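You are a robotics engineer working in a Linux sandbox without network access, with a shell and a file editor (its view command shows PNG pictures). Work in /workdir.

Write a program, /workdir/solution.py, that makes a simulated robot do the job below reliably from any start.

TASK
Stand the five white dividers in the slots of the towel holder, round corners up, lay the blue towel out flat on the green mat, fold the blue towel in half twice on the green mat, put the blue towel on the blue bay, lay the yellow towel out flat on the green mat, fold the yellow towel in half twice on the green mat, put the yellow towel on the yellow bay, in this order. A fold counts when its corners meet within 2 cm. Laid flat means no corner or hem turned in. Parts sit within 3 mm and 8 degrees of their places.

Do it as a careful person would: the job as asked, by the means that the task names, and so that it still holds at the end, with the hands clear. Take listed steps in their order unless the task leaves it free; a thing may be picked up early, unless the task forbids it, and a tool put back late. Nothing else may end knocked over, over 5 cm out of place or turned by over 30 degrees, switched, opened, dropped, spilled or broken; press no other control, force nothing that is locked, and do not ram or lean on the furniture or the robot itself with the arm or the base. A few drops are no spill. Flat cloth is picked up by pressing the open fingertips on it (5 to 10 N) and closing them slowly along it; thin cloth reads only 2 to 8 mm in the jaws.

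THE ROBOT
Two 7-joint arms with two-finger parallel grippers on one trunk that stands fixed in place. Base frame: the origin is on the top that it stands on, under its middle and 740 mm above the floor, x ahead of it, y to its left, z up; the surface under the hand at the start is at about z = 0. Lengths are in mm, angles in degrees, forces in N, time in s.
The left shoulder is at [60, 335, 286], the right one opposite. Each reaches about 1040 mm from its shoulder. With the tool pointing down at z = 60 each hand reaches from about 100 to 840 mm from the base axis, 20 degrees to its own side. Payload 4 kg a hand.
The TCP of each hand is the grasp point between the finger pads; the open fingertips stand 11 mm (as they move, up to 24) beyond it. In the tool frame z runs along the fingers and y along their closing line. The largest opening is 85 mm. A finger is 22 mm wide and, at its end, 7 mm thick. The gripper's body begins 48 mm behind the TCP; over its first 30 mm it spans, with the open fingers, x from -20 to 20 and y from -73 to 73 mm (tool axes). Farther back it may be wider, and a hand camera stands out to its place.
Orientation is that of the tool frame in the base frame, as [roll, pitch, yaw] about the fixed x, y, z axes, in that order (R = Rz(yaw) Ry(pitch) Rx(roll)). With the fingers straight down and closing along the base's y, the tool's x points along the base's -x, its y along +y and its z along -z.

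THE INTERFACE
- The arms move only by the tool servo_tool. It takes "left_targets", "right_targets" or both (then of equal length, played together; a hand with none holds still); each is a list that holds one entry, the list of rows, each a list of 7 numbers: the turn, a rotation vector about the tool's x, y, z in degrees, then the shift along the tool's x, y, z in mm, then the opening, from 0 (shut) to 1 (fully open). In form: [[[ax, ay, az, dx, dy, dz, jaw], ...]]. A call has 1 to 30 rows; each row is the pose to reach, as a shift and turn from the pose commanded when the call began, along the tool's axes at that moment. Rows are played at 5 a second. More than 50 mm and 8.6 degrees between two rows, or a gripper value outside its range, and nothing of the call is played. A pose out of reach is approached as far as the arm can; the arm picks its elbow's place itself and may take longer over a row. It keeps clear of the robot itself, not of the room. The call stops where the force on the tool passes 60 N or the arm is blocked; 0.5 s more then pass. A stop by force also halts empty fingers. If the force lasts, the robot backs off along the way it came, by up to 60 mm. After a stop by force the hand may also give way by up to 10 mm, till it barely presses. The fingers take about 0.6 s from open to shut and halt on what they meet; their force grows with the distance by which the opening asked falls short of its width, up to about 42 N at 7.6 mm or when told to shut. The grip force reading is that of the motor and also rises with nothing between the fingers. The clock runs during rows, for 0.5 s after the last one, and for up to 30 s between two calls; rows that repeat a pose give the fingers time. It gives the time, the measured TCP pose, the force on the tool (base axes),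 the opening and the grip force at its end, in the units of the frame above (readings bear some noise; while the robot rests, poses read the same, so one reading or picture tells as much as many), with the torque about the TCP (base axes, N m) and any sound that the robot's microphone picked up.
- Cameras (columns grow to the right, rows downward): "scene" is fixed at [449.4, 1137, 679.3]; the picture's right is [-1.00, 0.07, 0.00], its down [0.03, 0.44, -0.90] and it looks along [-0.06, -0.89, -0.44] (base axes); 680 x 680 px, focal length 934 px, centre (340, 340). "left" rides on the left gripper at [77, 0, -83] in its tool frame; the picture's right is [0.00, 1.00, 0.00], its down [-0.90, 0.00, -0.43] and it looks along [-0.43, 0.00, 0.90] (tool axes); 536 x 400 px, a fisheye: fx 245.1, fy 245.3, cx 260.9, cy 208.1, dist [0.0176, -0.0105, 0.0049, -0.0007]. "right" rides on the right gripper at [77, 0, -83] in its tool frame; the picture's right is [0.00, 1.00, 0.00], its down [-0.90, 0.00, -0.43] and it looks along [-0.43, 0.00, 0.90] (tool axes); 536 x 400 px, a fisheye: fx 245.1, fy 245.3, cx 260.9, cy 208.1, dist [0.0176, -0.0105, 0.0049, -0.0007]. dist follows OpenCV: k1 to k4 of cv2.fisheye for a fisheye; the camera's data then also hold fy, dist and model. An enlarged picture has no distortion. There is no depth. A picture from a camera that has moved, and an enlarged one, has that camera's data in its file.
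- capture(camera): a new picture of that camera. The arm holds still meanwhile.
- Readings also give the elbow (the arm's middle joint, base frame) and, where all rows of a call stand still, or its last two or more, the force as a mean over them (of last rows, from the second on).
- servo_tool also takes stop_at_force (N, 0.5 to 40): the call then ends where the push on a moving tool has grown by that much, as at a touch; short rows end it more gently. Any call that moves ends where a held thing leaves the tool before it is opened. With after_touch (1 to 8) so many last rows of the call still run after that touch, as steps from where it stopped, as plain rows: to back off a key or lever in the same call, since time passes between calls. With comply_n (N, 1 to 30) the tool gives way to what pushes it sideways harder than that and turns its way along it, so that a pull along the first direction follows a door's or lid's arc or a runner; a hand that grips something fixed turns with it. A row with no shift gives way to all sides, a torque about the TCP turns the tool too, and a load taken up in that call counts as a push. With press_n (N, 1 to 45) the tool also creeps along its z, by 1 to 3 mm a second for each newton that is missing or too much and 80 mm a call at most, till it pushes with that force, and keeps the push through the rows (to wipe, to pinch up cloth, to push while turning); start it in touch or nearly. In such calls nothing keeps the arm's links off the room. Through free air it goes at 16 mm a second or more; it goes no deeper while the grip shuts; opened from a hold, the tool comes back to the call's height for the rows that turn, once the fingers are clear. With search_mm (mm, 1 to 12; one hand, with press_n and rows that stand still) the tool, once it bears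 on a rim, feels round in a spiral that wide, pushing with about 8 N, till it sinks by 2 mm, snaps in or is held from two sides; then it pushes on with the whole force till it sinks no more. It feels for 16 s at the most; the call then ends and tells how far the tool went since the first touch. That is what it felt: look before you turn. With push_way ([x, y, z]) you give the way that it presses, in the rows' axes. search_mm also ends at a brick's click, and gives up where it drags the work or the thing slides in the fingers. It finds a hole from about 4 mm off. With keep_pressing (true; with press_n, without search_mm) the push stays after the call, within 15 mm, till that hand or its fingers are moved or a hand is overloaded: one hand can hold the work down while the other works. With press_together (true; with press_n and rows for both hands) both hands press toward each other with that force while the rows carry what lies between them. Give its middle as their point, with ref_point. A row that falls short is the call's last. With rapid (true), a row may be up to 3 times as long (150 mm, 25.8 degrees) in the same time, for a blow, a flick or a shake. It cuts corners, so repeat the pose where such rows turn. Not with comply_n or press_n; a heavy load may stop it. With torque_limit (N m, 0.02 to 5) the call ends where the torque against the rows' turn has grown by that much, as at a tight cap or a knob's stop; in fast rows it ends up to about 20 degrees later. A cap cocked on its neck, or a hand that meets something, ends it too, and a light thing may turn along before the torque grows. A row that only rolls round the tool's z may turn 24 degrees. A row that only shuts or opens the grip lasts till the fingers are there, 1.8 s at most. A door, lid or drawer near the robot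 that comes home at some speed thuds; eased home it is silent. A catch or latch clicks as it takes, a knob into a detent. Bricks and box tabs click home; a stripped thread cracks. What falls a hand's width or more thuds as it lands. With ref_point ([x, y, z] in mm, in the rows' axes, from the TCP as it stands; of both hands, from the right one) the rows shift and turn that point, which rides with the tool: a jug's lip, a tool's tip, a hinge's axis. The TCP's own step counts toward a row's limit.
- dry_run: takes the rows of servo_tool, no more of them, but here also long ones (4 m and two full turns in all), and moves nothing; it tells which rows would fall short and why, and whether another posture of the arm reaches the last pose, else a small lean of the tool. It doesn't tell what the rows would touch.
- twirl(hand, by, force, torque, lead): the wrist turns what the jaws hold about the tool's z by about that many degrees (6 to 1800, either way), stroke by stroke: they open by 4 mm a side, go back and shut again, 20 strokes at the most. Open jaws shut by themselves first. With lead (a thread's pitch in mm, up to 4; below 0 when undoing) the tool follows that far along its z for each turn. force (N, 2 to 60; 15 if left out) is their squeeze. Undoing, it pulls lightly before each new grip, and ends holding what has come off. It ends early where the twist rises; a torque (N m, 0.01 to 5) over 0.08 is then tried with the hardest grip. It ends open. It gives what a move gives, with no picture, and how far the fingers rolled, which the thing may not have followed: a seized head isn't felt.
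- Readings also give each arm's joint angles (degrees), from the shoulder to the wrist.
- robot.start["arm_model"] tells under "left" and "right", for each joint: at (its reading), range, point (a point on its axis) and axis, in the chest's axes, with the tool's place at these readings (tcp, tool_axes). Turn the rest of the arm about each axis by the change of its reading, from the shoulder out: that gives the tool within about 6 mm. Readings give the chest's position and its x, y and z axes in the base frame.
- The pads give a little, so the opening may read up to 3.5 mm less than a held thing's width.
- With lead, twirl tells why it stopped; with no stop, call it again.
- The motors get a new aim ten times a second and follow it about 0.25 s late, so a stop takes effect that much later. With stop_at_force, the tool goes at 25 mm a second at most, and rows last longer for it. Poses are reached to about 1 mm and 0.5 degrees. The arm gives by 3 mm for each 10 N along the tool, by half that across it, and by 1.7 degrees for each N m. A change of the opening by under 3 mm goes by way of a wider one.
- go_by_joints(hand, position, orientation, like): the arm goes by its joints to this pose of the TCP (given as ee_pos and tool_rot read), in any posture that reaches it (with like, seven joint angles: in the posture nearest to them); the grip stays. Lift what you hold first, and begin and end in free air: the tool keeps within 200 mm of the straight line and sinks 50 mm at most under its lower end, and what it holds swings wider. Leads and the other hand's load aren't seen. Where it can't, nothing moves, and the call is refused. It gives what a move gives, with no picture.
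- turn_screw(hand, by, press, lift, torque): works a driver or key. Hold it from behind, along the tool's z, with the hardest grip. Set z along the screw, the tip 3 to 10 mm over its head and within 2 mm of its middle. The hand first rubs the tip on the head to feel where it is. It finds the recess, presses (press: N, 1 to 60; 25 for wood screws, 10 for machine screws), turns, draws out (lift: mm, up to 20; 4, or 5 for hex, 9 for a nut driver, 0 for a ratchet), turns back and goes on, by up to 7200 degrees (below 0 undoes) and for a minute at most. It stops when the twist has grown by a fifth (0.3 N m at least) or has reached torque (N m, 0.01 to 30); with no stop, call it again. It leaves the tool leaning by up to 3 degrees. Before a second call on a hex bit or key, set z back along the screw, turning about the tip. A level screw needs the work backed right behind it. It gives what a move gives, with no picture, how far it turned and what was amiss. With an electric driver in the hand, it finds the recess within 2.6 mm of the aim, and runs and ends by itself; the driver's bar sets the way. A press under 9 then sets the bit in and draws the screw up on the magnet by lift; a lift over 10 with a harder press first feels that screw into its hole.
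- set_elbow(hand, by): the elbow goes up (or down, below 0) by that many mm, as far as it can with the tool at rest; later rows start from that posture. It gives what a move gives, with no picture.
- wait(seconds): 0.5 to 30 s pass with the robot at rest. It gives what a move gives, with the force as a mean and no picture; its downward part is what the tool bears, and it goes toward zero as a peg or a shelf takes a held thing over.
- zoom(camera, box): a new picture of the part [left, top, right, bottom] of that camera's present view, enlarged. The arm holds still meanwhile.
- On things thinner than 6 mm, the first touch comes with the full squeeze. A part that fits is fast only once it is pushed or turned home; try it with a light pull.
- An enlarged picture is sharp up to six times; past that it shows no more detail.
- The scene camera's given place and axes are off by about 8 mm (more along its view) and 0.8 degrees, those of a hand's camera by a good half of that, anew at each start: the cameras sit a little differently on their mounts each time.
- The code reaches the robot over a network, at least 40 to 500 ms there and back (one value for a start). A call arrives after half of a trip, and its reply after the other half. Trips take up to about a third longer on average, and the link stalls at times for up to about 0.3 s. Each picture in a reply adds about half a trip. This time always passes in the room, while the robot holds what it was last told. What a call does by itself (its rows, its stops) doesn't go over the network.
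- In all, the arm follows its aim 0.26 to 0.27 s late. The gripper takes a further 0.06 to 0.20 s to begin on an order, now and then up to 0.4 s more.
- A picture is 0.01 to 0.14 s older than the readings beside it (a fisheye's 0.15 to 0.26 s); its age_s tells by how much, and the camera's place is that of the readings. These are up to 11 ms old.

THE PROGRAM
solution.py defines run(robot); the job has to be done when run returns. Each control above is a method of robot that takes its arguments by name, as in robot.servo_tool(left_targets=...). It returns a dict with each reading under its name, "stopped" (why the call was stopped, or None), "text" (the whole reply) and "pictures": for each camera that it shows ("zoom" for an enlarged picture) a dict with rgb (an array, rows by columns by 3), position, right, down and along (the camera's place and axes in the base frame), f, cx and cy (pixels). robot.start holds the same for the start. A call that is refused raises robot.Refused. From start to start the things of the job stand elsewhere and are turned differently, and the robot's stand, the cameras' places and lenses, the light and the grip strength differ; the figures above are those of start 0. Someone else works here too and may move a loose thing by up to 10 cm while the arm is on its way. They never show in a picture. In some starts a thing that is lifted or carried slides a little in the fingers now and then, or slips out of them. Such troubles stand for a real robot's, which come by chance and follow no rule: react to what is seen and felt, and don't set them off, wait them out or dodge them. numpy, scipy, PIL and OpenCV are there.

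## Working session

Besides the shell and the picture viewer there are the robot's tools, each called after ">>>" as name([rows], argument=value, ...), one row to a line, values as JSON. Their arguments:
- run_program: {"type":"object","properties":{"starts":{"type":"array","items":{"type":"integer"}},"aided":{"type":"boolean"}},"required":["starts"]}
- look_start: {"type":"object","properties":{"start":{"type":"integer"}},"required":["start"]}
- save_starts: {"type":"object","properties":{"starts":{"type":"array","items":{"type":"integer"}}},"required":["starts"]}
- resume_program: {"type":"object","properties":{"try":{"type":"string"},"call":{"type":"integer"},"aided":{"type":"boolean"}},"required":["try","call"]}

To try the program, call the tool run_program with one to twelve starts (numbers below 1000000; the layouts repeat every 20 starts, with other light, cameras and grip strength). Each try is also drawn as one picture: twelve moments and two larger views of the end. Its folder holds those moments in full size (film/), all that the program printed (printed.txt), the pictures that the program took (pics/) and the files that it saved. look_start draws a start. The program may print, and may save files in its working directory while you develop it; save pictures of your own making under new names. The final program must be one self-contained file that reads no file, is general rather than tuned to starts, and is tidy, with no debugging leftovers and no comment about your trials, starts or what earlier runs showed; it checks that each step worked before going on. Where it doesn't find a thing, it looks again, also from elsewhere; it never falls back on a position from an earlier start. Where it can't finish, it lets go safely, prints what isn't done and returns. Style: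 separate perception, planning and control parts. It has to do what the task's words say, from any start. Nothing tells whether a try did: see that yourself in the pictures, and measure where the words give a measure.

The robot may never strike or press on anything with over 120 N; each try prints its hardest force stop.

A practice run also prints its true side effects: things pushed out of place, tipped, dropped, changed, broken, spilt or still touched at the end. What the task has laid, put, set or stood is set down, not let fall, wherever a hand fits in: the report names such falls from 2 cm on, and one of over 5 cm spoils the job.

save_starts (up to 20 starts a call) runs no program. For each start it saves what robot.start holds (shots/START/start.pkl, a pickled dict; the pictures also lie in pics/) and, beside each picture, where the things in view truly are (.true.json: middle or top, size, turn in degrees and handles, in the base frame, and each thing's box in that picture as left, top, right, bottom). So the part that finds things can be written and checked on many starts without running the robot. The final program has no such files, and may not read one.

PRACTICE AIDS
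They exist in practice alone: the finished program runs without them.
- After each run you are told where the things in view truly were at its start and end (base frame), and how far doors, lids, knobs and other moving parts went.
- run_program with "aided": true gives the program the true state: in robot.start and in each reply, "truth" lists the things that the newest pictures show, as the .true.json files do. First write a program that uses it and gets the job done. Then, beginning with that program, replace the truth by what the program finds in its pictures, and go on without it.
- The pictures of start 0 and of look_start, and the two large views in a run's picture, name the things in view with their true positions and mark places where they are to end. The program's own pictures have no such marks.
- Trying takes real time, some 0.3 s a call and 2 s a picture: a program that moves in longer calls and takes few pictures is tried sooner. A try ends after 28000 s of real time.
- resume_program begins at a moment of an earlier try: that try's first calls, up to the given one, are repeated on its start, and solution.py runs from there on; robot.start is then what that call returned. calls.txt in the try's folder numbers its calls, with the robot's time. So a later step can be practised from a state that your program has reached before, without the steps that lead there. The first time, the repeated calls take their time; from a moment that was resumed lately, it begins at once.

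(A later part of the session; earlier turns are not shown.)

```bash
cd /workdir; for d in runs/098*; do echo "== $d $(head -1 $d/log.txt | cut -c1-200)"; grep -E "towel:|gap|neat|DONE" $d/log.txt | cut -c1-130; done | head -190
```

```text
== runs/098_start80 # 0 variant 9 {'FILL': 0, 'LIMIT': 470, 'STACK_HOLDS': {'left': 36.0, 'right': -42.0}, 'STIFF_PINCH': (1, 46.0, 8.0, 0.0, 1.0, 2.7, -5.0)}
# 55 neat 0 False [-32.9 -149.8] [-196.0 -169.1] 26.2
# 79 neat 0 False [9.3 -9.1] [-95.8 -3.0] 76.0
# 91 neat 0 True [-0.9 0.5] [-12.9 -11.6] 97.1
# 103 neat 0 True [1.1 -0.7] [-9.0 -7.6] 97.9
# 118 neat 0 True [1.0 -1.0] [-13.1 -7.5] 97.8
# 126 blue towel: the pinch missed a layer
# 130 neat 0 False [-0.7 -0.7] [-22.2 -15.3] 95.5
# 143 neat 0 False [-6.7 3.3] [-25.1 -19.2] 92.2
# 155 neat 0 True [0.9 0.0] [-10.6 -9.3] 97.9
# 170 neat 0 True [1.3 -0.6] [-11.8 -8.4] 97.6
# 177 blue towel: stopped in row 4 (left hand): the held thing left the tool; the commanded pose is now the measured one
# 182 neat 0 True [-0.3 -1.1] [-16.7 -16.3] 96.4
# 196 neat 1 True [3.2 5.0] [-8.0 -0.8] 100.1
# 196 gap 15.7
# 196 gap 23.2
# 196 blue towel: the fold is not even, starting over
# 208 neat 0 False [-150.6 -31.8] [-171.6 -173.0] 27.7
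# 220 blue towel: it hangs doubled
# 226 neat 0 False [-6.2 -154.6] [-121.6 -138.3] 33.3
# 250 neat 0 False [-2.3 -10.2] [-74.7 -27.5] 78.0
# 262 neat 0 True [1.5 -1.0] [-11.7 -10.9] 97.3
# 277 neat 0 True [1.3 -0.3] [-8.5 -8.9] 97.9
# 284 blue towel: stopped in row 4 (left hand): the held thing left the tool; the commanded pose is now the measured one
# 289 neat 0 True [-0.2 -0.5] [-14.2 -14.2] 96.6
# 302 neat 1 True [1.9 4.7] [-11.8 -0.0] 98.5
# 302 gap 0.5
# 302 gap 14.7
# 311 neat 2 True [-0.3 6.2] [-9.2 -7.5] 99.3
# 311 gap 12.9
# 318 neat 2 True [6.5 -3.4] [-10.7 -9.9] 97.8
# 318 gap 10.8
# 343 gap 10.4
# 343 DONE blue
# 350 neat 0 False [-34.8 -151.4] [-199.3 -175.3] 25.3
# 374 neat 0 False [3.4 -6.4] [-66.8 -10.3] 86.5
# 386 neat 0 True [2.3 0.6] [-6.5 -9.5] 98.7
# 401 neat 0 False [0.5 2.8] [-19.2 -13.6] 96.9
# 413 neat 0 True [2.0 1.0] [-13.9 -6.6] 98.3
# 420 yellow towel: stopped in row 4 (left hand): the held thing left the tool; the commanded pose is now the measured one
# 425 neat 0 False [1.0 1.0] [-19.4 -13.1] 97.1
# 438 neat 0 True [3.8 0.0] [-9.9 -9.5] 99.0
# 445 yellow towel: the pinch missed a layer
# 449 neat 0 False [1.1 0.3] [-19.5 -11.8] 96.8
# 462 neat 0 False [-91.2 -101.5] [-234.4 -155.8] 30.8
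# 486 neat 0 False [-92.6 22.5] [-151.6 -76.5] 43.8
    for colour in BAYS: Towel(arms, table, colour).finish(); print("DONE", colour)
    neat = cloth.is_neat(self.folds, self.work.angle) and self._lies_well(cloth)
  File "solution.py", line 1816, in _neat
== runs/098_start81 # 0 variant 5 {'FILL': 0, 'LIMIT': 470, 'STACK_HOLDS': {'left': 36.0, 'right': -42.0}, 'STIFF_PINCH': (1, 46.0, 8.0, 0.0, 1.0, 2.7, -5.0)}
# 56 neat 0 False [-32.2 -149.6] [-197.7 -168.9] 26.3
# 80 neat 0 False [5.4 -10.6] [-59.2 -11.5] 87.4
# 92 neat 0 True [2.7 -1.2] [-11.7 -6.7] 97.4
# 99 blue towel: stopped in row 11 (left hand): the held thing left the tool; the commanded pose is now the measured one
# 107 neat 0 False [-85.8 -41.7] [-174.8 -171.2] 36.4
# 116 neat 0 False [-5.9 -144.0] [-111.9 -157.8] 35.5
# 140 neat 0 False [37.1 -43.3] [-129.5 -14.9] 52.8
# 152 neat 0 True [3.8 2.4] [-18.5 -1.7] 96.4
# 159 blue towel: the pinch missed a layer
# 163 neat 0 False [3.1 -2.4] [-30.3 -8.4] 94.1
# 176 neat 0 True [0.8 0.7] [-7.8 -9.7] 98.6
# 188 neat 0 False [-127.6 -33.6] [-133.9 -209.8] 32.8
# 200 blue towel: it hangs doubled
# 208 neat 0 False [-0.6 -138.0] [-99.5 -135.2] 35.9
# 220 blue towel: it hangs doubled
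# 226 neat 0 False [16.9 -142.8] [-95.6 -139.9] 42.0
# 251 neat 0 False [15.9 -16.2] [-105.4 -10.1] 73.1
# 263 neat 0 True [1.6 -1.2] [-11.8 -8.1] 97.9
# 278 neat 0 True [1.2 0.9] [-6.2 -10.7] 97.9
# 290 neat 0 False [0.5 1.8] [-6.3 -23.1] 96.7
# 302 neat 0 True [0.8 -0.2] [-8.7 -7.7] 97.7
# 317 neat 0 True [1.8 -1.3] [-16.7 -7.1] 96.5
# 325 blue towel: the pinch missed a layer
# 329 neat 0 False [-1.3 -2.2] [-24.3 -15.3] 94.1
# 342 neat 0 True [2.8 0.4] [-7.4 -7.7] 97.9
# 349 blue towel: the pinch missed a layer
# 353 neat 0 True [0.4 0.3] [-12.4 -13.4] 96.4
# 360 blue towel: the pinch missed a layer
# 364 neat 0 True [-0.7 0.1] [-11.9 -14.1] 96.1
# 372 blue towel: the pinch missed a layer
# 376 neat 0 False [-0.4 -0.6] [-15.0 -20.5] 94.9
# 389 neat 0 False [-85.7 -86.1] [-214.8 -153.6] 35.5
# 401 blue towel: it hangs doubled
# 409 neat 0 False [-12.0 -122.8] [-105.5 -143.6] 41.4
# 422 blue towel: it hangs doubled
# 427 neat 0 False [-6.6 -133.0] [-102.7 -143.7] 40.9
# 439 blue towel: it hangs doubled
# 448 neat 0 False [-134.4 9.3] [-84.5 -115.9] 38.6
# 460 neat 0 True [3.6 0.2] [-4.1 -6.7] 98.6
# 475 neat 0 True [0.7 0.9] [-9.7 -4.8] 98.2
    for colour in BAYS: Towel(arms, table, colour).finish(); print("DONE", colour)
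    neat = cloth.is_neat(self.folds, self.work.angle) and self._lies_well(cloth)
  File "solution.py", line 1816, in _neat
== runs/098_start82 # 0 variant 19 {'FILL': 0, 'LIMIT': 470}
# 55 neat 0 False [-32.4 -149.5] [-197.8 -168.1] 26.3
# 79 neat 0 False [1.5 -1.9] [-93.8 -13.2] 74.6
# 91 neat 0 True [-0.5 -0.2] [-10.0 -8.9] 97.7
# 106 neat 0 False [-1.0 1.0] [-16.7 -11.3] 97.9
# 118 neat 0 True [2.8 -0.1] [-12.1 -8.2] 98.0
# 131 neat 1 True [-1.8 1.6] [-10.6 -5.4] 95.5
# 131 gap 3.8
# 131 gap 20.0
# 131 blue towel: the fold is not even, starting over
# 143 neat 0 False [-130.2 -48.6] [-195.2 -191.0] 30.8
# 167 neat 0 False [-127.6 36.0] [-113.6 -123.6] 40.3
# 191 neat 0 False [-4.5 -9.2] [-58.0 -22.0] 83.5
# 203 neat 0 True [-3.5 2.5] [-7.5 -12.6] 97.3
# 216 neat 1 True [0.6 3.0] [-6.7 -3.8] 97.2
# 216 gap 1.0
# 216 gap 12.3
# 225 neat 2 True [-0.3 2.8] [-7.6 -9.7] 96.1
# 225 gap 8.6
# 232 neat 2 True [4.8 -1.6] [-10.8 -9.8] 95.7
# 232 gap 6.6
# 257 gap 17.0
# 257 DONE blue
# 264 neat 0 False [-34.3 -151.2] [-199.7 -173.8] 25.3
# 288 neat 0 False [-2.6 -0.5] [-59.8 -9.1] 87.1
# 300 neat 0 True [2.3 -0.0] [-4.6 -10.4] 98.3
# 315 neat 0 True [4.4 -0.5] [-11.2 -5.3] 98.0
# 327 neat 0 True [1.0 0.0] [-11.7 -10.2] 97.6
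# 340 neat 1 True [-2.2 2.8] [-11.8 -3.1] 96.2
# 340 gap 9.0
# 340 gap 14.0
# 349 neat 2 True [1.0 9.0] [-4.3 -11.0] 100.8
# 349 gap 17.8
# 356 neat 2 True [9.4 0.1] [-12.0 -5.6] 100.3
# 356 gap 14.1
# 382 gap 15.7
# 382 DONE yellow
# 404 neat 0 False [22.7 -114.3] [-114.6 -137.3] 40.8
# 428 neat 0 False [-3.1 -12.8] [-64.5 -38.0] 78.9
# 440 neat 0 False [1.1 0.8] [-10.5 -16.1] 97.1
# 452 neat 0 True [-2.8 1.2] [-12.2 -13.8] 97.0
# 467 neat 0 True [1.2 -0.3] [-17.3 -7.6] 96.6
# 480 neat 1 True [-0.2 9.3] [-14.2 4.0] 97.7
# 480 gap 16.1
# 480 gap 14.6
# 489 neat 2 True [3.0 9.0] [-6.7 -10.2] 102.4
# 489 gap 12.7
# 496 neat 2 True [9.3 4.2] [-11.0 -6.5] 101.6
# 496 gap 13.2
# 521 gap 16.1
# 521 DONE blue
== runs/098_start83 # 0 variant 11 {'FILL': 0, 'LIMIT': 470, 'STACK_HOLDS': {'left': 36.0, 'right': -42.0}}
# 58 neat 0 False [-32.7 -149.7] [-197.2 -166.8] 26.4
# 82 neat 0 False [2.2 -6.1] [-46.5 -12.8] 89.9
# 94 neat 0 True [1.8 -0.8] [-8.1 -6.9] 98.1
# 109 neat 0 True [1.5 0.4] [-6.9 -8.3] 98.3
# 121 neat 0 True [3.0 -0.3] [-5.9 -14.0] 97.9
# 134 neat 1 True [-0.9 1.0] [-6.7 -4.8] 96.0
# 134 gap 10.9
# 134 gap 6.1
# 143 neat 2 True [1.4 10.4] [-4.9 -9.1] 101.9
# 143 gap 21.1
# 143 blue towel: the fold is not even, starting over
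# 156 neat 0 False [-5.8 -49.6] [-67.5 -167.9] 54.2
# 180 neat 0 False [-15.6 17.9] [-134.1 -6.4] 63.2
# 192 neat 0 True [0.4 1.7] [-6.6 -10.7] 97.9
# 205 neat 1 True [-0.2 -0.5] [-11.1 -7.7] 95.7
# 205 gap 2.1
# 205 gap 8.5
# 214 neat 2 True [3.2 9.6] [-0.9 -8.7] 101.0
# 214 gap 18.5
# 221 neat 2 True [7.6 2.0] [-9.0 -3.3] 100.0
# 221 gap 10.1
# 231 blue towel: the pinch missed a layer
# 236 neat 2 True [0.4 3.0] [-12.0 -3.6] 95.6
# 236 gap 0.5
# 261 gap 0.0
# 261 DONE blue
# 268 neat 0 False [-34.8 -151.2] [-200.1 -175.4] 25.4
# 292 neat 0 False [4.4 -7.2] [-78.8 -14.2] 80.9
# 304 neat 0 True [3.1 0.4] [-4.1 -11.1] 97.9
# 319 neat 0 True [1.0 1.0] [-9.6 -7.4] 98.0
# 332 neat 1 True [-0.9 2.0] [-9.5 -3.3] 96.3
# 332 gap 9.7
# 332 gap 13.8
# 341 neat 2 True [2.1 7.9] [-5.4 -10.2] 100.6
# 341 gap 18.4
# 348 neat 2 True [8.0 1.0] [-12.3 -5.6] 100.0
# 348 gap 17.3
# 374 gap 20.6
# 374 yellow towel: its corners have drifted apart, starting over
# 395 neat 0 False [-80.1 -125.0] [-179.2 -192.5] 26.2
# 419 neat 0 False [14.2 -17.6] [-112.4 -7.1] 67.7
# 431 neat 0 False [-1.8 1.4] [-20.8 -8.2] 92.9
# 443 neat 0 True [1.0 1.0] [-6.8 -14.4] 97.8
# 455 neat 0 True [2.2 0.0] [-7.4 -7.3] 98.9
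# 470 neat 0 True [3.6 1.1] [-3.9 -15.1] 98.1
```

```bash
cd /workdir; for d in runs/098*; do if ! head -1 $d/log.txt | grep -q STIFF; then echo "== $d $(head -1 $d/log.txt | cut -c1-120)"; grep -E "towel:|gap|DONE" $d/log.txt | cut -c1-110 | sed 's/^# //' | tr '\n' ';'; echo; fi; done; cat dev/x_log.py
```

```text
== runs/098_start82 # 0 variant 19 {'FILL': 0, 'LIMIT': 470}
131 gap 3.8;131 gap 20.0;131 blue towel: the fold is not even, starting over;216 gap 1.0;216 gap 12.3;225 gap 8.6;232 gap 6.6;257 gap 17.0;257 DONE blue;340 gap 9.0;340 gap 14.0;349 gap 17.8;356 gap 14.1;382 gap 15.7;382 DONE yellow;480 gap 16.1;480 gap 14.6;489 gap 12.7;496 gap 13.2;521 gap 16.1;521 DONE blue;
== runs/098_start83 # 0 variant 11 {'FILL': 0, 'LIMIT': 470, 'STACK_HOLDS': {'left': 36.0, 'right': -42.0}}
134 gap 10.9;134 gap 6.1;143 gap 21.1;143 blue towel: the fold is not even, starting over;205 gap 2.1;205 gap 8.5;214 gap 18.5;221 gap 10.1;231 blue towel: the pinch missed a layer;236 gap 0.5;261 gap 0.0;261 DONE blue;332 gap 9.7;332 gap 13.8;341 gap 18.4;348 gap 17.3;374 gap 20.6;374 yellow towel: its corners have drifted apart, starting over;483 gap 11.5;483 gap 9.5;492 gap 18.4;499 gap 17.4;508 yellow towel: the pinch missed a layer;513 gap 15.9;539 gap 41.2;539 yellow towel: its corners have drifted apart, starting over;    for colour in BAYS: Towel(arms, table, colour).finish(); print("DONE", colour);
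== runs/098_start84 # 0 variant 16 {'FILL': 0, 'LIMIT': 470}
121 gap 8.7;121 gap 15.9;130 gap 10.9;137 gap 10.7;162 gap 16.7;162 DONE blue;257 gap 10.1;257 gap 17.0;266 gap 10.4;273 gap 8.5;299 gap 11.2;299 DONE yellow;384 gap 8.1;384 gap 8.3;393 gap 14.3;400 gap 13.0;410 yellow towel: the pinch missed a layer;415 gap 0.0;425 yellow towel: the pinch missed a layer;430 gap 0.0;456 gap 13.2;456 DONE yellow;
== runs/098_start85 # 0 variant 6 {'FILL': 0, 'LIMIT': 470}
145 gap 11.4;145 gap 12.5;154 gap 11.8;161 gap 9.7;185 gap 12.4;185 DONE blue;277 gap 8.4;277 gap 17.0;286 gap 8.4;293 gap 6.1;319 gap 8.0;319 DONE yellow;352 yellow towel: it hangs doubled;397 yellow towel: it hangs doubled;475 gap 10.6;475 gap 14.6;484 gap 16.6;491 gap 16.4;517 gap 13.3;517 DONE yellow;
== runs/098_start86 # 0 variant 13 {'FILL': 0, 'LIMIT': 470}
104 gap 0.5;104 gap 20.6;104 blue towel: the fold is not even, starting over;128 blue towel: it hangs doubled;237 gap 1.0;237 gap 15.2;246 gap 11.4;253 gap 10.0;278 gap 20.2;278 blue towel: its corners have drifted apart, starting over;354 blue towel: the pinch missed a layer;371 gap 9.8;371 gap 9.5;380 gap 13.5;387 gap 14.2;412 gap 16.1;412 DONE blue;468 gap 6.9;468 gap 17.3;477 gap 10.1;484 gap 9.8;493 yellow towel: the pinch missed a layer;498 gap 4.6;524 gap 18.6;524 yellow towel: its corners have drifted apart, starting over;    for colour in BAYS: Towel(arms, table, colour).finish(); print("DONE", colour);
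== runs/098_start91 # 0 variant 11 {'FILL': 0, 'LIMIT': 470, 'STACK_HOLDS': {'left': 36.0, 'right': -42.0}}
105 gap 9.1;105 gap 13.9;114 gap 15.7;121 gap 13.6;146 gap 19.8;146 blue towel: its corners have drifted apart, starting over;234 gap 0.5;234 gap 18.9;243 gap 15.4;250 gap 15.0;259 blue towel: the pinch missed a layer;264 gap 13.2;289 gap 0.5;289 DONE blue;404 gap 9.1;404 gap 14.6;413 gap 10.0;420 gap 9.0;446 gap 16.3;446 DONE yellow;

def _wrap(cls, name, after):
    f = getattr(cls, name)
    def _run(self, *a, **k):
        r = f(self, *a, **k); after(self, r, *a); return r
    setattr(cls, name, _run)
def _neat(c, r, folds, angle):
    _, size = bounding_box(c.points, angle); quad = c.quad(angle); wanted = TOWEL_SIDE / np.array([(1, 1), (2, 1), (2, 2)][folds])
    print("neat", folds, r, size - wanted, length(quad[:2] - quad[2:]) - length(wanted), c.area / wanted.prod() * 100)
    if len(_LOG) > LIMIT and not folds: raise RuntimeError("limit")
_wrap(Cloth, "is_neat", _neat)
_wg = widest_gap
def widest_gap(*a):
    g = _wg(*a); print("gap", g); return g
def _custom_run(robot):
    arms = Arms(robot); table = Table(arms); dividers = Dividers(arms, table)
    for slot in SLOTS[:FILL]: dividers.fill(slot)
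    for colour in BAYS: Towel(arms, table, colour).finish(); print("DONE", colour)
    k = 0
    while len(_LOG) < LIMIT - 60:
        t = Towel(arms, table, list(BAYS)[(k + len(_LOG)) % 2]); t.carried = True; t.place = t.work.origin; t.finish(); k += 1; print("DONE", t.colour)
```

```bash
cd /workdir; sed -n '325,760p' src/e_job.py
```

```text
        arms.squeeze("right")
        if not arms.holds("right"):
            raise Setback("the right hand missed it")
        self._open("left")
        arms.go("left", handover_pose("left", place, OPEN, 90.0), step=15.0)
        arms.rest("left")
        self.offset = self.rise = 0.0


class Towel:
    """Spreads one towel on the mat, folds it twice and lays it in its bay."""

    def __init__(self, arms, table, colour):
        self.arms, self.table, self.colour = arms, table, colour
        self.place = None           # where to look for it
        self.stage = 0              # steps done since it lay flat
        self.lower = None           # its corners before the first fold
        self.tugs = self.turns = 0  # tries at the present step and at turning it over
        self.hung_from = None       # where a hand last trailed it to
        self.laid = self.carried = self.side_by_side = False

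    @property
    def work(self):
        return self.table.mat.child(11.0, 2.0)

    @property
    def folds(self):
        return min(self.stage, 2)

    def finish(self):
        """Look, then take the step that the towel's state calls for, until it lies in its bay."""
        steps = (self._fold_once, self._fold_again, self._turn_round, self._put_away)
        for _ in range(TOWEL_STEPS):
            try:
                if self.carried:
                    self._fetch_back()
                view, cloth = self._survey()
                self.tugs += 1
                neat = cloth.is_neat(self.folds, self.work.angle) and self._lies_well(cloth)
                if self.folds and not (neat and self.tugs < 4 and self._gap(view, cloth) < GAP_ON_MAT):
                    print(f"{self.colour} towel: the fold is not even, starting over")
                    self._shake_out("left", cloth.middle)
                elif not neat:
                    self._spread(cloth)
                elif not self.folds and self._wrong_face_up(cloth):
                    self._turn_over(cloth)
                else:
                    steps[self.stage](cloth)
                    self.stage, self.tugs, self.turns = self.stage + 1, 0, 0
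                    if self.stage == len(steps):
                        return
            except Setback as setback:
                print(f"{self.colour} towel: {setback}")
                self._let_go()
        raise Setback(f"the {self.colour} towel could not be finished")

    def _lies_well(self, cloth):
        """Whether the towel is on the mat and leaves the hands room beside the holder."""
        table, slack = self.table, 12.0 * self.folds
        on_mat = box_distance(table.mat.local(cloth.points), table.mat_size).max() < slack
        return on_mat and off_board(cloth.points, table.holder).min() > 36.0 - 2 * slack

    def _gap(self, view, cloth):
        """How far apart the corners lie that the folds have brought together."""
        quad, z = cloth.quad(self.work.angle), (1 + self.folds) * LAYER
        if self.stage > self.folds:
            return widest_gap(layer_corners(view, self.colour, quad_corner(quad, 0), z))
        lowest = [quad_corner(self.lower, index) for index in range(1, 4 - self.folds)]
        return max(widest_gap(layer_corners(view, self.colour, c, z), 2 * self.folds, c.origin) for c in lowest)

    def _outline(self, view):
        return find_cloth(view, self.colour, (1 + self.folds) * LAYER, self.table.holder)

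    def _survey(self):
        """A view of the whole towel from straight above, and its outline."""
        arms, hand = self.arms, "left"
        height, spread = ((430.0, 30.0), (370.0, 28.0), (310.0, 25.0))[self.folds]
        arms.rest("right")
        cloth = None
        for yaw, extra in ((180.0, 0.0), (180.0, 50.0), (120.0, 100.0), (230.0, 100.0)):
            if self.place is None:
                self.place = self.table.search(hand, self._outline, f"{self.colour} towel").middle
            view = arms.look_from(hand, self.place, height + extra, self.work.angle + yaw, spread + extra / 12)
            cloth = self._outline(view)
            self.place = cloth.middle if cloth else None
            if cloth and not cloth.hidden.any() and length(cloth.middle - view.eye[:2]) < 80:
                break
        if not cloth:
            raise Setback(f"the {self.colour} towel is not in view")
        return view, cloth

    def _pinch(self, holds, pinch, **own):
        """Take up edges, all with the same pinch unless a hand is given its own."""
        arms, pinches = self.arms, {hand: own.get(hand, pinch) for hand in holds}
        paths = together({h: pinch_path(holds[h], pinches[h]) for h in holds})
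        arms.travel({hand: altered(q, rise=40) for hand, q in paths[0].items()}, height=130.0)
        arms.move(paths[:2], step=12.0)
        arms.move(paths, press_n=pinch.press)
        if min(map(arms.opening, holds)) < pinch.least_opening:
            arms.move(together({h: release_path(holds[h], pinches[h], 0.0) for h in holds}), step=5.0)
            raise Setback("the pinch missed a layer")

    def _let_go(self):
        """Open the hands, after trailing down on the mat whatever one of them holds aloft."""
        arms = self.arms
        with suppress(Setback):
            aloft = [h for h in HANDS if arms.holds(h) and arms.pose(h)[Z] > 70]
            if len(aloft) == 1:
                empty = [h for h in HANDS if h not in aloft]
                self._part(empty)
                arms.rest(*empty)
            if aloft:
                now = {h: arms.pose(h) for h in aloft}
                shift = self.work.origin - np.mean([q[XY] for q in now.values()], axis=0)
                onward = shift + 110 * way(self.work.angle)
                arms.travel({h: altered(q, shift) for h, q in now.items()}, height=240.0, step=25.0)
                arms.move([{h: altered(q, onward, 50 - q[Z]) for h, q in now.items()}], step=20.0)
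        with suppress(Setback):
            arms.move([{h: altered(arms.pose(h), rise=8, jaw=45.0) for h in HANDS if arms.jaw[h] < 20}] * 2)
        with suppress(Setback):
            self._part(HANDS)

    def _part(self, hands):
        if self.side_by_side:
            self.arms.move(together({h: parting_path(self.arms.pose(h)) for h in hands}), step=25.0)
            self.side_by_side = False

    def _spread(self, cloth):
        """One step toward a flat towel."""
        doubled = self.laid and cloth.area < 0.65 * TOWEL_SIDE ** 2
        self.laid = False
        holder, tangled = self.table.holder, doubled or self.tugs > 4
        corners = [c for c in cloth.corners() if c.doubt < 2.7 and has_room(c, holder)]
        if self.hung_from is not None:
            corners = trailing_corners(cloth, self.hung_from, holder)
        edge, self.hung_from = free_edge(cloth, self.work.angle, holder), None
        if tangled or not (edge or corners):
            self._shake_out("left", cloth.middle)
        elif edge:
            self._lay_flat(edge)
            self.laid = True
        else:
            self._free_an_edge(cloth, corners[0])

    def _shake_out(self, hand, place):
        """Lift the towel by a pleat of its top layer, so that folds drop out and corners trail."""
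        arms, self.stage, self.tugs, self.laid = self.arms, 0, 0, False
        low = pose(place, tip_reach(50.0), 110.0 * SIDE[hand], 50.0)
        arms.travel({hand: altered(low, rise=110)}, height=130.0)
        arms.go(hand, low, step=6.0, stop_at_force=3.0)
        top = arms.pose(hand)[Z] - low[Z]
        jaws = np.r_[np.full(3, 50.0), np.linspace(50.0, 0.0, 12), 0.0]
        arms.go(hand, *[pose(place, top + tip_reach(jaw), low[YAW], jaw) for jaw in jaws], press_n=6.0)
        if not arms.holds(hand):
            raise Setback("the pinch caught no cloth")
        self._hang_and_trail(hand, place)
        self._let_go()

    def _hang_and_trail(self, hand, middle):
        """Let the towel hang from one hand, then trail it down on the mat as a kite."""
        arms, track = self.arms, self.work.child(0.0, -20.0, 22.0 if hand == "left" else -5.0)
        here, clear = arms.pose(hand), TOWEL_SIDE * np.sqrt(2) + 60
        yaw = track.angle + 90 * SIDE[hand]
        start = pose(track.world([-160, 0]), clear, yaw, 0.0)
        aloft = (here[XY], clear + 50) if self.carried else ((here[XY] + track.origin) / 2, clear + 10)
        arms.go(hand, altered(here, rise=40), pose((here[XY] + middle) / 2, 230.0, here[YAW], 0.0),
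                pose(*aloft, here[YAW], 0.0), *[start] * 5, step=30.0)
        self.place, self.carried = track.world([50, 0]), False
        arms.go(hand, pose(track.world([-130, 0]), clear - 65, yaw, 0.0),
                pose(track.world([245, 0]), 35.0, yaw, 0.0), step=25.0)
        self.hung_from = arms.pose(hand)[XY]

    def _free_an_edge(self, cloth, corner):
        """Hung from a corner and a point beside the opposite one, the towel lets one edge trail."""
        arms = self.arms
        yaw = hold_on("left", corner, 90.0, 360.0).yaw
        close_up = self._outline(arms.look_from("left", corner.origin, 235.0, yaw))
        same = [c for c in (close_up.corners() if close_up else []) if length(c.origin - corner.origin) < 25]
        if not same:
            raise Setback("the corner is not where it was")
        self._pinch({"left": hold_on("left", same[0], yaw, 360.0)}, CORNER_PINCH)
        self._hang_and_trail("left", cloth.middle)
        kite = self._outline(arms.look_from("right", self.work.world([-30, -70]), 320.0, self.work.angle - 160))
        if not kite:
            raise Setback("the trailed towel is not in view")
        held = arms.pose("left")[XY]
        rim = rim_beside_tail(kite, held)
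        if length(kite.points - held).max() < TOWEL_SIDE or length(rim.origin - held) < 180:
            raise Setback("it hangs doubled")
        if not has_room(rim, self.table.holder):
            raise Setback("it trails too near the holder")
        self.hung_from = None
        self._pinch({"right": hold_on("right", rim, -180.0)}, CORNER_PINCH)
        track = self.work.child(17.0, 20.0, 28.0)
        yaws = self._yaws_across(track)
        width = self._hang_taut(track, yaws, -60)
        arms.move([abreast(track, x, z, width, yaws) for x, z in (*TRAIL, (112, 34))], step=20.0)
        self.place = track.world([60, -30])
        self._let_go()

    def _yaws_across(self, track):
        """The hands' yaws once the line between them has been turned across a track."""
        left, right = map(self.arms.pose, HANDS)
        turn = nearest_angle(track.angle + 90 - heading(left - right), 0.0)
        return {"left": left[YAW] + turn, "right": right[YAW] + turn}

    def _hang_taut(self, track, yaws, x):
        """Lift what both hands hold and draw it taut; returns the distance between the hands."""
        arms = self.arms
        now = {h: arms.pose(h) for h in HANDS}
        edge = now["left"][XY] - now["right"][XY]
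        lying = Frame(now["right"][XY] + edge / 2, heading(edge) - 90)
        slack = max(length(edge) - 20, 202.0)
        arms.move([{h: altered(q, rise=25) for h, q in now.items()},
                   abreast(lying, 0, 200, slack, {h: q[YAW] for h, q in now.items()}),
                   *[abreast(track, x, 340, slack, yaws)] * 3], step=25.0)
        arms.move([abreast(track, x, 340, slack + 70, yaws)], step=2.0, stop_at_force=2.0)
        return length(arms.pose("left")[XY] - arms.pose("right")[XY]) - 3

    def _lay_flat(self, corners):
        """Take up an edge by its corners and trail the towel down on the mat."""
        arms, work = self.arms, self.work
        ahead = heading(corners["left"].origin - corners["right"].origin) - 90
        self._pinch({h: hold_on(h, corners[h], ahead + 200 * SIDE[h]) for h in HANDS}, CORNER_PINCH)
        square = {h: nearest_angle(work.angle + 90, yaw, 180.0) for h, yaw in self._yaws_across(work).items()}
        yaws = {h: square[h] + 15 * SIDE[h] for h in HANDS}
        width = self._hang_taut(work, yaws, -60)
        ends = {}
        for hand in HANDS:
            corner = work.world(np.array([1, SIDE[hand]]) * TOWEL_SIDE / 2)
            goal = Hold(corner, heading(work.origin - corner), square[hand] + 45 * SIDE[hand])
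            ends[hand] = laying_path(goal, (TOWEL_SIDE - width) / np.sqrt(2), 0) + smoothing_path(goal, 1)
        arms.move([abreast(work, x, z, width, yaws) for x, z in TRAIL], step=20.0)
        arms.move(together(ends), step=8.0)
        self.place = work.origin

    def _wrong_face_up(self, cloth):
        """The weave is stiffer along one diagonal, so the towel folds evenly with one face up only."""
        view = self.arms.look_from("left", cloth.middle, 300.0, self.work.angle + 180, 18.0)
        return self.turns < 4 and twill_side(view, Frame(cloth.middle, self.work.angle)) < 0

    def _turn_over(self, cloth):
        quad = cloth.quad(self.work.angle)
        self.tugs, self.turns = 0, self.turns + 1
        self._lay_flat({"left": quad_corner(quad, 3), "right": quad_corner(quad, 0)})

    def _lay_over(self, ends):
        """Carry held edges over and lay them down along these paths."""
        arms = self.arms
        arms.move(together({h: arc(arms.pose(h), end[0]) for h, end in ends.items()}))
        arms.move(together(ends), step=7.0)

    def _fold_once(self, cloth):
        """Both hands carry the near corners over to the far ones; the left corner is the stiff one."""
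        quad = self.lower = cloth.quad(self.work.angle)
        far = Frame(quad[1:3].mean(axis=0), heading(quad[2] - quad[1]) - 90)
        pinches, holds, goals = {"left": STIFF_PINCH, "right": CORNER_PINCH}, {}, {}
        for hand, near in (("left", 3), ("right", 0)):
            side = SIDE[hand]
            holds[hand] = hold_on(hand, quad_corner(quad, near), 45.0 * side)
            goal = far.child(BEYOND[hand], side * TOWEL_SIDE / 2 - FOLD_SHIFT, -135 * side)
            goals[hand] = hold_on(hand, goal, holds[hand].yaw + 90 * side)
        self._pinch(holds, CORNER_PINCH, **pinches)
        self._lay_over({h: laying_path(goals[h], pinches[h].depth, 1) for h in HANDS})
        self.arms.move(together({h: smoothing_path(goals[h], 2) for h in HANDS}), step=8.0)
        self.place = (far.origin + cloth.middle) / 2

    def _fold_again(self, cloth):
        """The left hand carries the strip's left end over to the right end of its lower layer."""
        quad = cloth.quad(self.work.angle)
        self.place = (quad[0] + quad[1] + 2 * cloth.middle) / 4
        if length(quad[1:3] - self.lower[1:3]).max() < 30:
            quad = self.lower
        start = quad[2] + END_BIAS * unit(quad[3] - quad[2])
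        end, corner = (quad[1] + run * unit(quad[0] - quad[1]) for run in (END_BIAS - END_AHEAD, 16.0))
        hold = hold_on("left", Frame(start, heading(end - start)), 180.0)
        self._pinch({"left": hold}, END_PINCH)
        self._lay_over({"left": laying_path(Hold(end, hold.inward + 180, hold.yaw), END_LAID, 2)})
        self.arms.go("left", *smoothing_path(Hold(corner, hold.inward + 180, hold.yaw), 4), step=8.0)

    def _turn_round(self, cloth):
        """Slide the folded towel round until its open side faces as the front of the holder does."""
        arms, packet = self.arms, bounding_box(cloth.points, self.work.angle)[0]
        self.place = self.work.world([10.0, -50.0])
        path = turning_path(packet, Frame(self.place, self.table.holder.angle - 94.0))
        arms.travel({"left": altered(path[0], rise=30)}, height=60.0)
        arms.go("left", path[0], step=10.0)
        arms.go("left", *path, press_n=5.0)
        arms.go("left", altered(path[-1], rise=60), step=15.0)

    def _put_away(self, cloth):
        """Both hands carry the folded towel by all layers of its open side into its bay."""
        arms, table = self.arms, self.table
        arms.rest("left")
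        if not table.holder_stayed(self._look_at_bay()):
            with suppress(Setback):
                table.find_holder()
        arms.rest("right")
        packet, size = bounding_box(cloth.points, table.holder.angle)
        front = table.holder.child(*BAYS[self.colour]).child(*STACK_FRONT)
        edge = packet.child(-size[0] / 2, 0.0)
        self.side_by_side = True
        self._pinch(side_by_side(edge), STACK_PINCH)
        self.carried = True
        holds, goals = side_by_side(edge, slack=4.0), side_by_side(front, slack=4.0)
        path = together({h: carrying_path(holds[h], goals[h], size[0]) for h in HANDS})
        arms.move(path[:5], step=20.0)
        arms.move(path[5:], step=9.0)
        arms.move(together({h: release_path(goals[h], STACK_PINCH, HOLDER_FLOOR) for h in HANDS}), step=4.0)
        self._part(HANDS)
        arms.rest("left")
        path = smoothing_path(Hold(front.world([0.0, -52.0]), front.angle, goals["right"].yaw), 4, HOLDER_FLOOR)
        arms.travel({"right": altered(path[1], rise=60)})
        arms.go("right", *path[1:], step=8.0)
        self._check_bay()

    def _check_bay(self):
        view = self._look_at_bay()
        self.table.holder_stayed(view)
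        holder = self.table.holder
        if find_overhang(view, self.colour, holder) is not None:
            raise Setback("it does not lie within its bay")
        over_corners = holder.child(*BAYS[self.colour]).world([-80.0, -45.0])
        view = self.arms.look_from("right", over_corners, 270.0, holder.angle - 280, 23.0)
        if widest_gap(corners_in_bay(view, self.colour, holder)) > GAP_IN_BAY:
            raise Setback("its corners have drifted apart, starting over")

    def _look_at_bay(self):
        holder = self.table.holder
        return self.arms.look_from("right", holder.world(BAYS[self.colour]), 380.0, holder.angle - 280)

    def _fetch_back(self):
        """Bring a towel that has slipped on its way, or lies badly in its bay, back to the mat."""
        self.arms.rest("left")
        holder = self.table.holder
        bay = holder.world(BAYS[self.colour])
        for lookout in ((self.place + bay) / 2, self.work.origin):
            place = find_overhang(self.arms.look_from("right", lookout, 450.0, -180.0), self.colour, holder)
            if place is not None:
                break
        self._shake_out("right", bay if place is None else place)


def run(robot):
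    arms = Arms(robot)
    to_do = ["stand the dividers in the holder"]
    to_do += [f"fold the {colour} towel and put it on its bay" for colour in BAYS]
    try:
        table = Table(arms)
        dividers = Dividers(arms, table)
        for slot in SLOTS:
            dividers.fill(slot)
        to_do.pop(0)
        for colour in BAYS:
            Towel(arms, table, colour).finish()
            to_do.pop(0)
    except (Setback, robot.Refused) as reason:
        print(f"Stopping: {reason}. Not done: {'; '.join(to_do)}.")
    arms.rest(*HANDS)
```

```bash
cd /workdir; python3 dev/o_d.py 098 2>&1 | cut -c1-220 | tail -50; cat dev/o_d.py
```

```text
80b  h 4,-4 10,-10 | 7,-6 8,-9 3,2 | d 0,-3 3,4 1,-1 w 18,17 12 11
82b sffl h 2,-10 3,-12 | 3,-11 2,-8 2,-1 | d -2,-3 2,3 2,2 w 14,14 11 14
82y fltl h -1,-4 -2,-16 | 0,-5 -10,-15 -2,-3 | d 6,-4 9,4 8,5 w 14,15 20 13
82b Bfllt h 8,-8 11,-10 | 10,-10 3,-13 0,0 | d -10,-29 -9,-25 -7,-24 w 16,14 15 41
83b sfl h 1,2 4,-8 | 1,2 -4,-21 -1,-8 | d 0,4 6,12 4,8 w 14,15 23 15
83y flt h -1,-2 -4,-14 | 0,-3 -13,-13 -1,1 | d 4,-1 3,5 3,8 w 14,14 17 18
83y Bflllt h 6,-6 -2,-14 | 6,-6 -9,-15 0,1 | d -5,-4 0,6 1,9 w 15,14 17 20
84b flt h 4,-4 4,-16 | 6,-5 0,-9 1,2 | d -3,-9 -4,0 -3,-1 w 14,14 10 15
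84y flltl h 0,-5 9,-14 | 2,-7 0,-10 -2,-1 | d 0,-7 3,3 1,-4 w 15,14 11 15
84y Bflt h 2,-6 2,-10 | 3,-6 -2,-14 2,0 | d -3,-10 3,1 1,-4 w 16,15 16 18
85b flltl h 3,-5 6,-12 | 4,-8 3,-11 3,1 | d -1,-22 2,-17 4,-15 w 15,17 12 30
85y fllt h -3,-3 7,-16 | -1,-6 -3,-9 -5,-2 | d -2,-8 -1,-1 0,-2 w 18,16 10 14
85y Bflsfflt h -2,-6 -6,-16 | 0,-7 -16,-11 -4,-2 | d 2,-6 4,4 1,0 w 18,19 19 14
86b sflsfltl h -1,-4 10,-13 | 1,-6 6,-5 6,7 | d -2,-6 1,-1 1,-2 w 15,14 13 18
86b  h 9,-3 10,-10 | 9,-3 6,-9 3,6 | d -7,1 -3,3 -4,2 w 16,15 16 15
86y fl h 3,-5 12,-14 | 4,-6 5,-11 1,0 | d -2,-8 3,1 2,-2 w 16,16 13 15
87b  h 2,-4 12,-10 | 6,-7 12,-8 5,3 | d -2,-5 -2,4 -1,1 w 18,16 14 15
91b fl h 2,-5 10,-13 | 3,-6 -3,-12 2,3 | d -6,-3 2,5 2,9 w 17,16 15 20
91b Bflt h 10,-6 14,-13 | 10,-6 0,-18 -4,-3 | d -7,-9 -9,-7 -9,-4 w 15,13 18 25
91y flltlt h 2,-4 7,-13 | 4,-7 4,-12 2,-1 | d -2,-19 -1,-14 2,-11 w 16,16 12 26
import sys; sys.path.insert(0,'/workdir/dev')
import fd, numpy as np
I=lambda a:' '.join(','.join(str(int(round(x))) for x in r) for r in np.atleast_2d(a))
for T in [T for T in fd.data(sys.argv[1]) if 'bay' in T]:
    if len(sys.argv)>2 and fd.sp(T['bay'])<float(sys.argv[2]): continue
    print(T['id'],T['steps'],'h',I(fd.rel['half'](T['half'])),'|',I(fd.rel['quarter'](T['quarter'])),'| d',I(fd.rel['bay'](T['bay'])-fd.rel['bay'](T['turned'])),'w',I(T['w_put_away']),int(fd.sp(T['turned'])),int(fd.sp(T['bay'])))
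```

```bash
cd /workdir; cat src/a_head.py; grep -n "" src/c_planning.py | sed -n '/def pinch_path/,$p' | cut -d: -f2- | head -150
```

```text
"""Stand five dividers in the towel holder, then spread, fold and put away two towels.

Parts: geometry, perception (pictures to places), planning (places to hand paths), control (paths
to the robot) and the job that ties them together. Lengths are in mm, angles in degrees, forces in N.
"""
from contextlib import suppress
from dataclasses import dataclass
from itertools import permutations

import cv2
import numpy as np
from scipy import ndimage
from scipy.optimize import least_squares
from scipy.signal import find_peaks
from scipy.spatial.transform import Rotation
from scipy.stats import siegelslopes

# The robot.
HANDS = ("left", "right")
SIDE = {"left": 1, "right": -1}
SHOULDER = {hand: np.array([60.0, 335.0 * side, 286.0]) for hand, side in SIDE.items()}
TOOL_DOWN = np.diag([-1.0, 1.0, -1.0])
WRIST_TO_TCP = 310.0
WRIST_NEAREST, WRIST_FARTHEST = {"left": 253.0, "right": 266.0}, 735.0
WRIST_RANGE = 166.0
OPEN = 85.0
FINGER_WIDTH, FINGER_THICKNESS = 22.0, 7.0
TRAVEL_Z = 190.0

# The sizes of the things.
DIVIDER_LENGTH, DIVIDER_HEIGHT, DIVIDER_THICKNESS, DIVIDER_RADIUS = 160.0, 75.0, 6.0, 16.0
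STAND_FLOOR, STAND_PITCH = 6.0, 42.0
HOLDER_FLOOR = 12.0
TOWEL_SIDE, LAYER, PRESSED_LAYER = 278.0, 6.0, 2.7

# The holder in its own frame: x runs from its open front to its back, y from yellow to blue.
BAYS = {"blue": (0.0, 98.0), "yellow": (0.0, -98.0)}
BAY_PAINT = np.array([164.0, 150.0])
BOARD_MIDDLE, BOARD_SIZE = np.array([10.0, 0.0]), np.array([208.0, 412.0])
SLOTS = ((7.0, -196.0, 0.0), (103.0, -98.0, 90.0), (7.0, 0.0, 0.0),
         (103.0, 98.0, 90.0), (7.0, 196.0, 0.0))


class Setback(Exception):
    """A step did not work out; the caller may try again."""


# ---------------------------------------------------------------------------------------------
# Geometry
# ---------------------------------------------------------------------------------------------

def length(vector):
    return np.linalg.norm(vector, axis=-1)


def unit(vector):
    return vector / (length(vector)[..., None] + 1e-9)


def way(angle):
    return np.array([np.cos(np.radians(angle)), np.sin(np.radians(angle))])


def heading(vector):
    return np.degrees(np.arctan2(vector[1], vector[0]))


def nearest_angle(angle, to, period=360.0):
    return to + (angle - to + period / 2) % period - period / 2


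def box_distance(points, size):
    """Signed distance of points from the rim of a box about the origin, negative inside."""
    return (np.abs(points) - np.asarray(size) / 2).max(axis=-1)


@dataclass
class Frame:
    """A place on the table and the heading of its x axis."""
    origin: np.ndarray
    angle: float = 0.0

    @property
    def axes(self):
        return np.array([way(self.angle), way(self.angle + 90)])

    def world(self, points):
        return self.origin + np.asarray(points, float) @ self.axes

    def local(self, points):
        return (np.asarray(points, float) - self.origin) @ self.axes.T

    def child(self, x, y, angle=0.0):
        return Frame(self.world([x, y]), self.angle + angle)


def off_board(places, holder):
    """How far places lie outside the holder's board."""
    return box_distance(holder.local(places) - BOARD_MIDDLE, BOARD_SIZE)


# A hand's pose is an array that can be interpolated: the TCP, the yaw about the vertical (not
# wrapped, as the wrist has end stops), the lean of the fingers as a level vector, the opening.
XY, XYZ, Z, YAW, LEAN, JAW = slice(0, 2), slice(0, 3), 2, 3, slice(4, 6), 6


def pose(xy, z, yaw, jaw, lean=(0.0, 0.0)):
    return np.array([*xy, z, yaw, *lean, jaw], float)


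def altered(q, shift=(0.0, 0.0), rise=0.0, jaw=None):
    return pose(q[XY] + shift, q[Z] + rise, q[YAW], q[JAW] if jaw is None else jaw, q[LEAN])


def swing(lean):
    return Rotation.from_rotvec([lean[1], -lean[0], 0.0], degrees=True).as_matrix()


def tool_axes(q):
    return swing(q[LEAN]) @ Rotation.from_euler("z", q[YAW], degrees=True).as_matrix() @ TOOL_DOWN


def pose_from_axes(tcp, axes, yaw_near, jaw):
    fingers = axes[:, 2]
    lean = np.degrees(np.arctan2(length(fingers[:2]), -fingers[2])) * way(heading(fingers))
    yaw = heading((swing(lean).T @ axes @ TOOL_DOWN)[:, 0])
    return pose(tcp[:2], tcp[2], nearest_angle(yaw, yaw_near), jaw, lean)


def pose_with(tool_point, xy, z, yaw, jaw, lean=(0.0, 0.0)):
    """The pose that brings a point given in the tool's frame to a place."""
    q = pose(xy, z, yaw, jaw, lean)
    q[XYZ] -= tool_axes(q) @ tool_point
    return q


def tip_reach(jaw):
    """How far the fingertips stand beyond the TCP; they swing on links of 57 mm."""
    return np.sqrt(57.0 ** 2 - (jaw / 2 - 6.0) ** 2) - 32.8


def pinch_path(hold, pinch):
    """The inner fingertip rests on the cloth while the outer one slides in under the edge."""
    top, path = pinch.layers * pinch.pressed, []
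    for jaw in np.r_[np.ones(4), np.linspace(1.0, 0.0, 15), np.zeros(2)] * min(pinch.depth + pinch.clear, OPEN):
        gap = max(jaw, (pinch.layers - 1) * LAYER)
        lean = min(pinch.lean, np.degrees(np.arcsin(top / (gap + FINGER_THICKNESS))))
        path.append(altered(hold.finger_at(1, pinch.depth, top + 2, gap, lean), jaw=jaw))
    return path


def laying_path(hold, depth, layers_below):
    """Lay a held edge down leaning, open, and draw the lower finger out from under it."""
    z = layers_below * LAYER + 15.0
    return [hold.finger_at(-1, inside, z + rise, jaw, 25.0) for inside, rise, jaw in
            ((depth, 3, 0.0), (depth - 3, 0, 30.0), (depth - 6, 0, 30.0), (-10, 3, 30.0))]


def smoothing_path(hold, layers, floor=0.0):
    """Stroke outward just over a laid edge, which takes out the curl that the jaws have left."""
    z = floor + layers * (LAYER + 0.75)
    return [hold.finger_at(1, inside, z + rise, jaw) for inside, rise, jaw in
            ((15, 30, 30.0), (55, 30, 0.0), (55, 0, 0.0), (50, 0, 0.0), (-12, 0, 0.0), (-12, 25, 0.0))]


def turning_path(packet, goal):
    """Open fingertips on the diagonal through a folded towel's corners slide it round as a whole."""
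    start, end = (pose(place.world([15.0, -15.0]), 15.0 + tip_reach(OPEN), place.angle + 225, OPEN)
                  for place in (packet, goal))
    return [start + (end - start) * share for share in np.clip(np.arange(-3, 21) / 19, 0, 1)]


def carrying_path(hold, goal, side):
    """Peel a folded towel off the mat, carry it over the dividers and trail it into its bay."""
    depth = STACK_PINCH.depth
    hang = side - depth + 25
    clear = hang + HOLDER_FLOOR + DIVIDER_HEIGHT + 10
    down = ((135, hang + 15), (140, hang - 15), (110, hang - 40), (depth, 27))
    return [hold.finger_at(1, depth + 10, 52, 0.0, STACK_PINCH.lean),
            hold.finger_at(1, hang, hang, 0.0), hold.finger_at(1, hang, clear, 0.0),
            goal.finger_at(1, 80, clear, 0.0),
            *[goal.finger_at(1, inward, HOLDER_FLOOR + z, 0.0) for inward, z in down]]


def release_path(hold, pinch, floor):
    """The inner fingertip keeps the layers in place while the outer one lets their edge sink."""
    z = floor + pinch.layers * PRESSED_LAYER + 3
    steps = ((0, 0, 0), (7, 0, 15), (7, 0, 30), (7, 1, 50), (7, 1, 70), (7, 1, OPEN),
             (7, 13, OPEN), (-5, 18, OPEN), (-5, 45, OPEN))
    return [hold.finger_at(1, pinch.depth + inward, z + rise, jaw) for inward, rise, jaw in steps]


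def parting_path(q):
    """From side by side with the other hand: up, then away from it and from the robot."""
    up = altered(q, rise=max(0.0, 170.0 - q[Z]))
    aside = q[XY] - 100.0 * way(q[YAW]) + [max(0.0, 380.0 - q[0]), 0.0]
    return [up, pose(aside, up[Z] + 60.0, q[YAW], OPEN)]


def abreast(track, x, z, width, yaws):
    """Both hands, shut, side by side across a track."""
    return {hand: pose(track.world([x, SIDE[hand] * width / 2]), z, yaws[hand], 0.0) for hand in HANDS}


def arc(start, end):
    """The way of an edge that is folded over: low enough not to drag the half that stays."""
    span = length(end[XY] - start[XY])
    shares = (1 - np.cos(np.linspace(0.0, np.pi, 25)[1:])) / 2
    heights = np.abs(np.sin(np.pi * shares)) ** 0.8
    return [altered(start + (end - start) * share, rise=0.38 * span * height)
            for share, height in zip(shares, heights)]


def has_room(rim, holder):
    """Whether a hand can pinch at a place of a towel's rim without touching the holder."""
    hand = [(x, y) for x in (-55.0, 10.0, 80.0) for y in (-28.0, 28.0)]
    return off_board(rim.world(hand), holder).min() > 0


def cloth_side(corner, other_end):
    """+1 or -1 by the side the cloth lies on if an edge can run from a corner to a place, else 0."""
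    spread = nearest_angle(corner.angle - heading(other_end - corner.origin), 0.0)
    return int(np.sign(spread)) if 10 < abs(spread) < 72 else 0


def free_edge(cloth, ahead, holder):
    """The corners of an edge that lies free from end to end, one for each hand; or None."""
    edges = []
    for left, right in permutations([c for c in cloth.corners() if has_room(c, holder)], 2):
        edge = Frame(left.origin, heading(right.origin - left.origin))
        span, side = length(right.origin - left.origin), cloth_side(left, right.origin)
        askew = abs(nearest_angle(edge.angle + 90 - ahead, 0.0))
        if askew < 75 and -42 < span - TOWEL_SIDE < 15 and side * cloth_side(right, left.origin) < 0:
            bow = max(abs(edge.local(cloth.rim(left.origin, side * run).origin)[1])
                      for run in range(20, int(span), 20))
            doubt = left.doubt + right.doubt + abs(span - TOWEL_SIDE) / 10 + bow / 4
            if doubt < 11:
                edges.append((doubt + askew / 30 - 1.5 * side, {"left": left, "right": right}))
    return min(edges, key=lambda edge: edge[0])[1] if edges else None


def trailing_corners(cloth, held, holder):
    """The tips of a trailed towel; true corners are those that hung lowest, so they come first."""
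    corners = [c for c in cloth.corners() if has_room(c, holder)]
    return sorted(corners, key=lambda c: c.doubt - length(c.origin - held) / 25)


def quad_corner(quad, index):
    """The frame of a quadrangle's corner, facing inward."""
    sides = unit(quad[[index - 1, (index + 1) % 4]] - quad[index])
    return Frame(quad[index], heading(sides.sum(axis=0)))


def rim_beside_tail(kite, held):
    """A place on the rim well off the diagonal that runs from the held corner to the far one."""
    tail = length(kite.points - held).argmax()
    rim = kite.points.take(tail + np.arange(220), axis=0, mode="wrap")
    aside = -Frame(rim[0], heading(held - rim[0])).local(rim)[:, 1]
    return kite.rim(rim[np.argmax(aside >= min(72.0, aside.max() - 22))])


def hold_on(hand, rim, wanted_yaw, period=180.0):
    return Hold(rim.origin, rim.angle, yaw_for(hand, rim.origin, rim.angle - 90, wanted_yaw, period))
```

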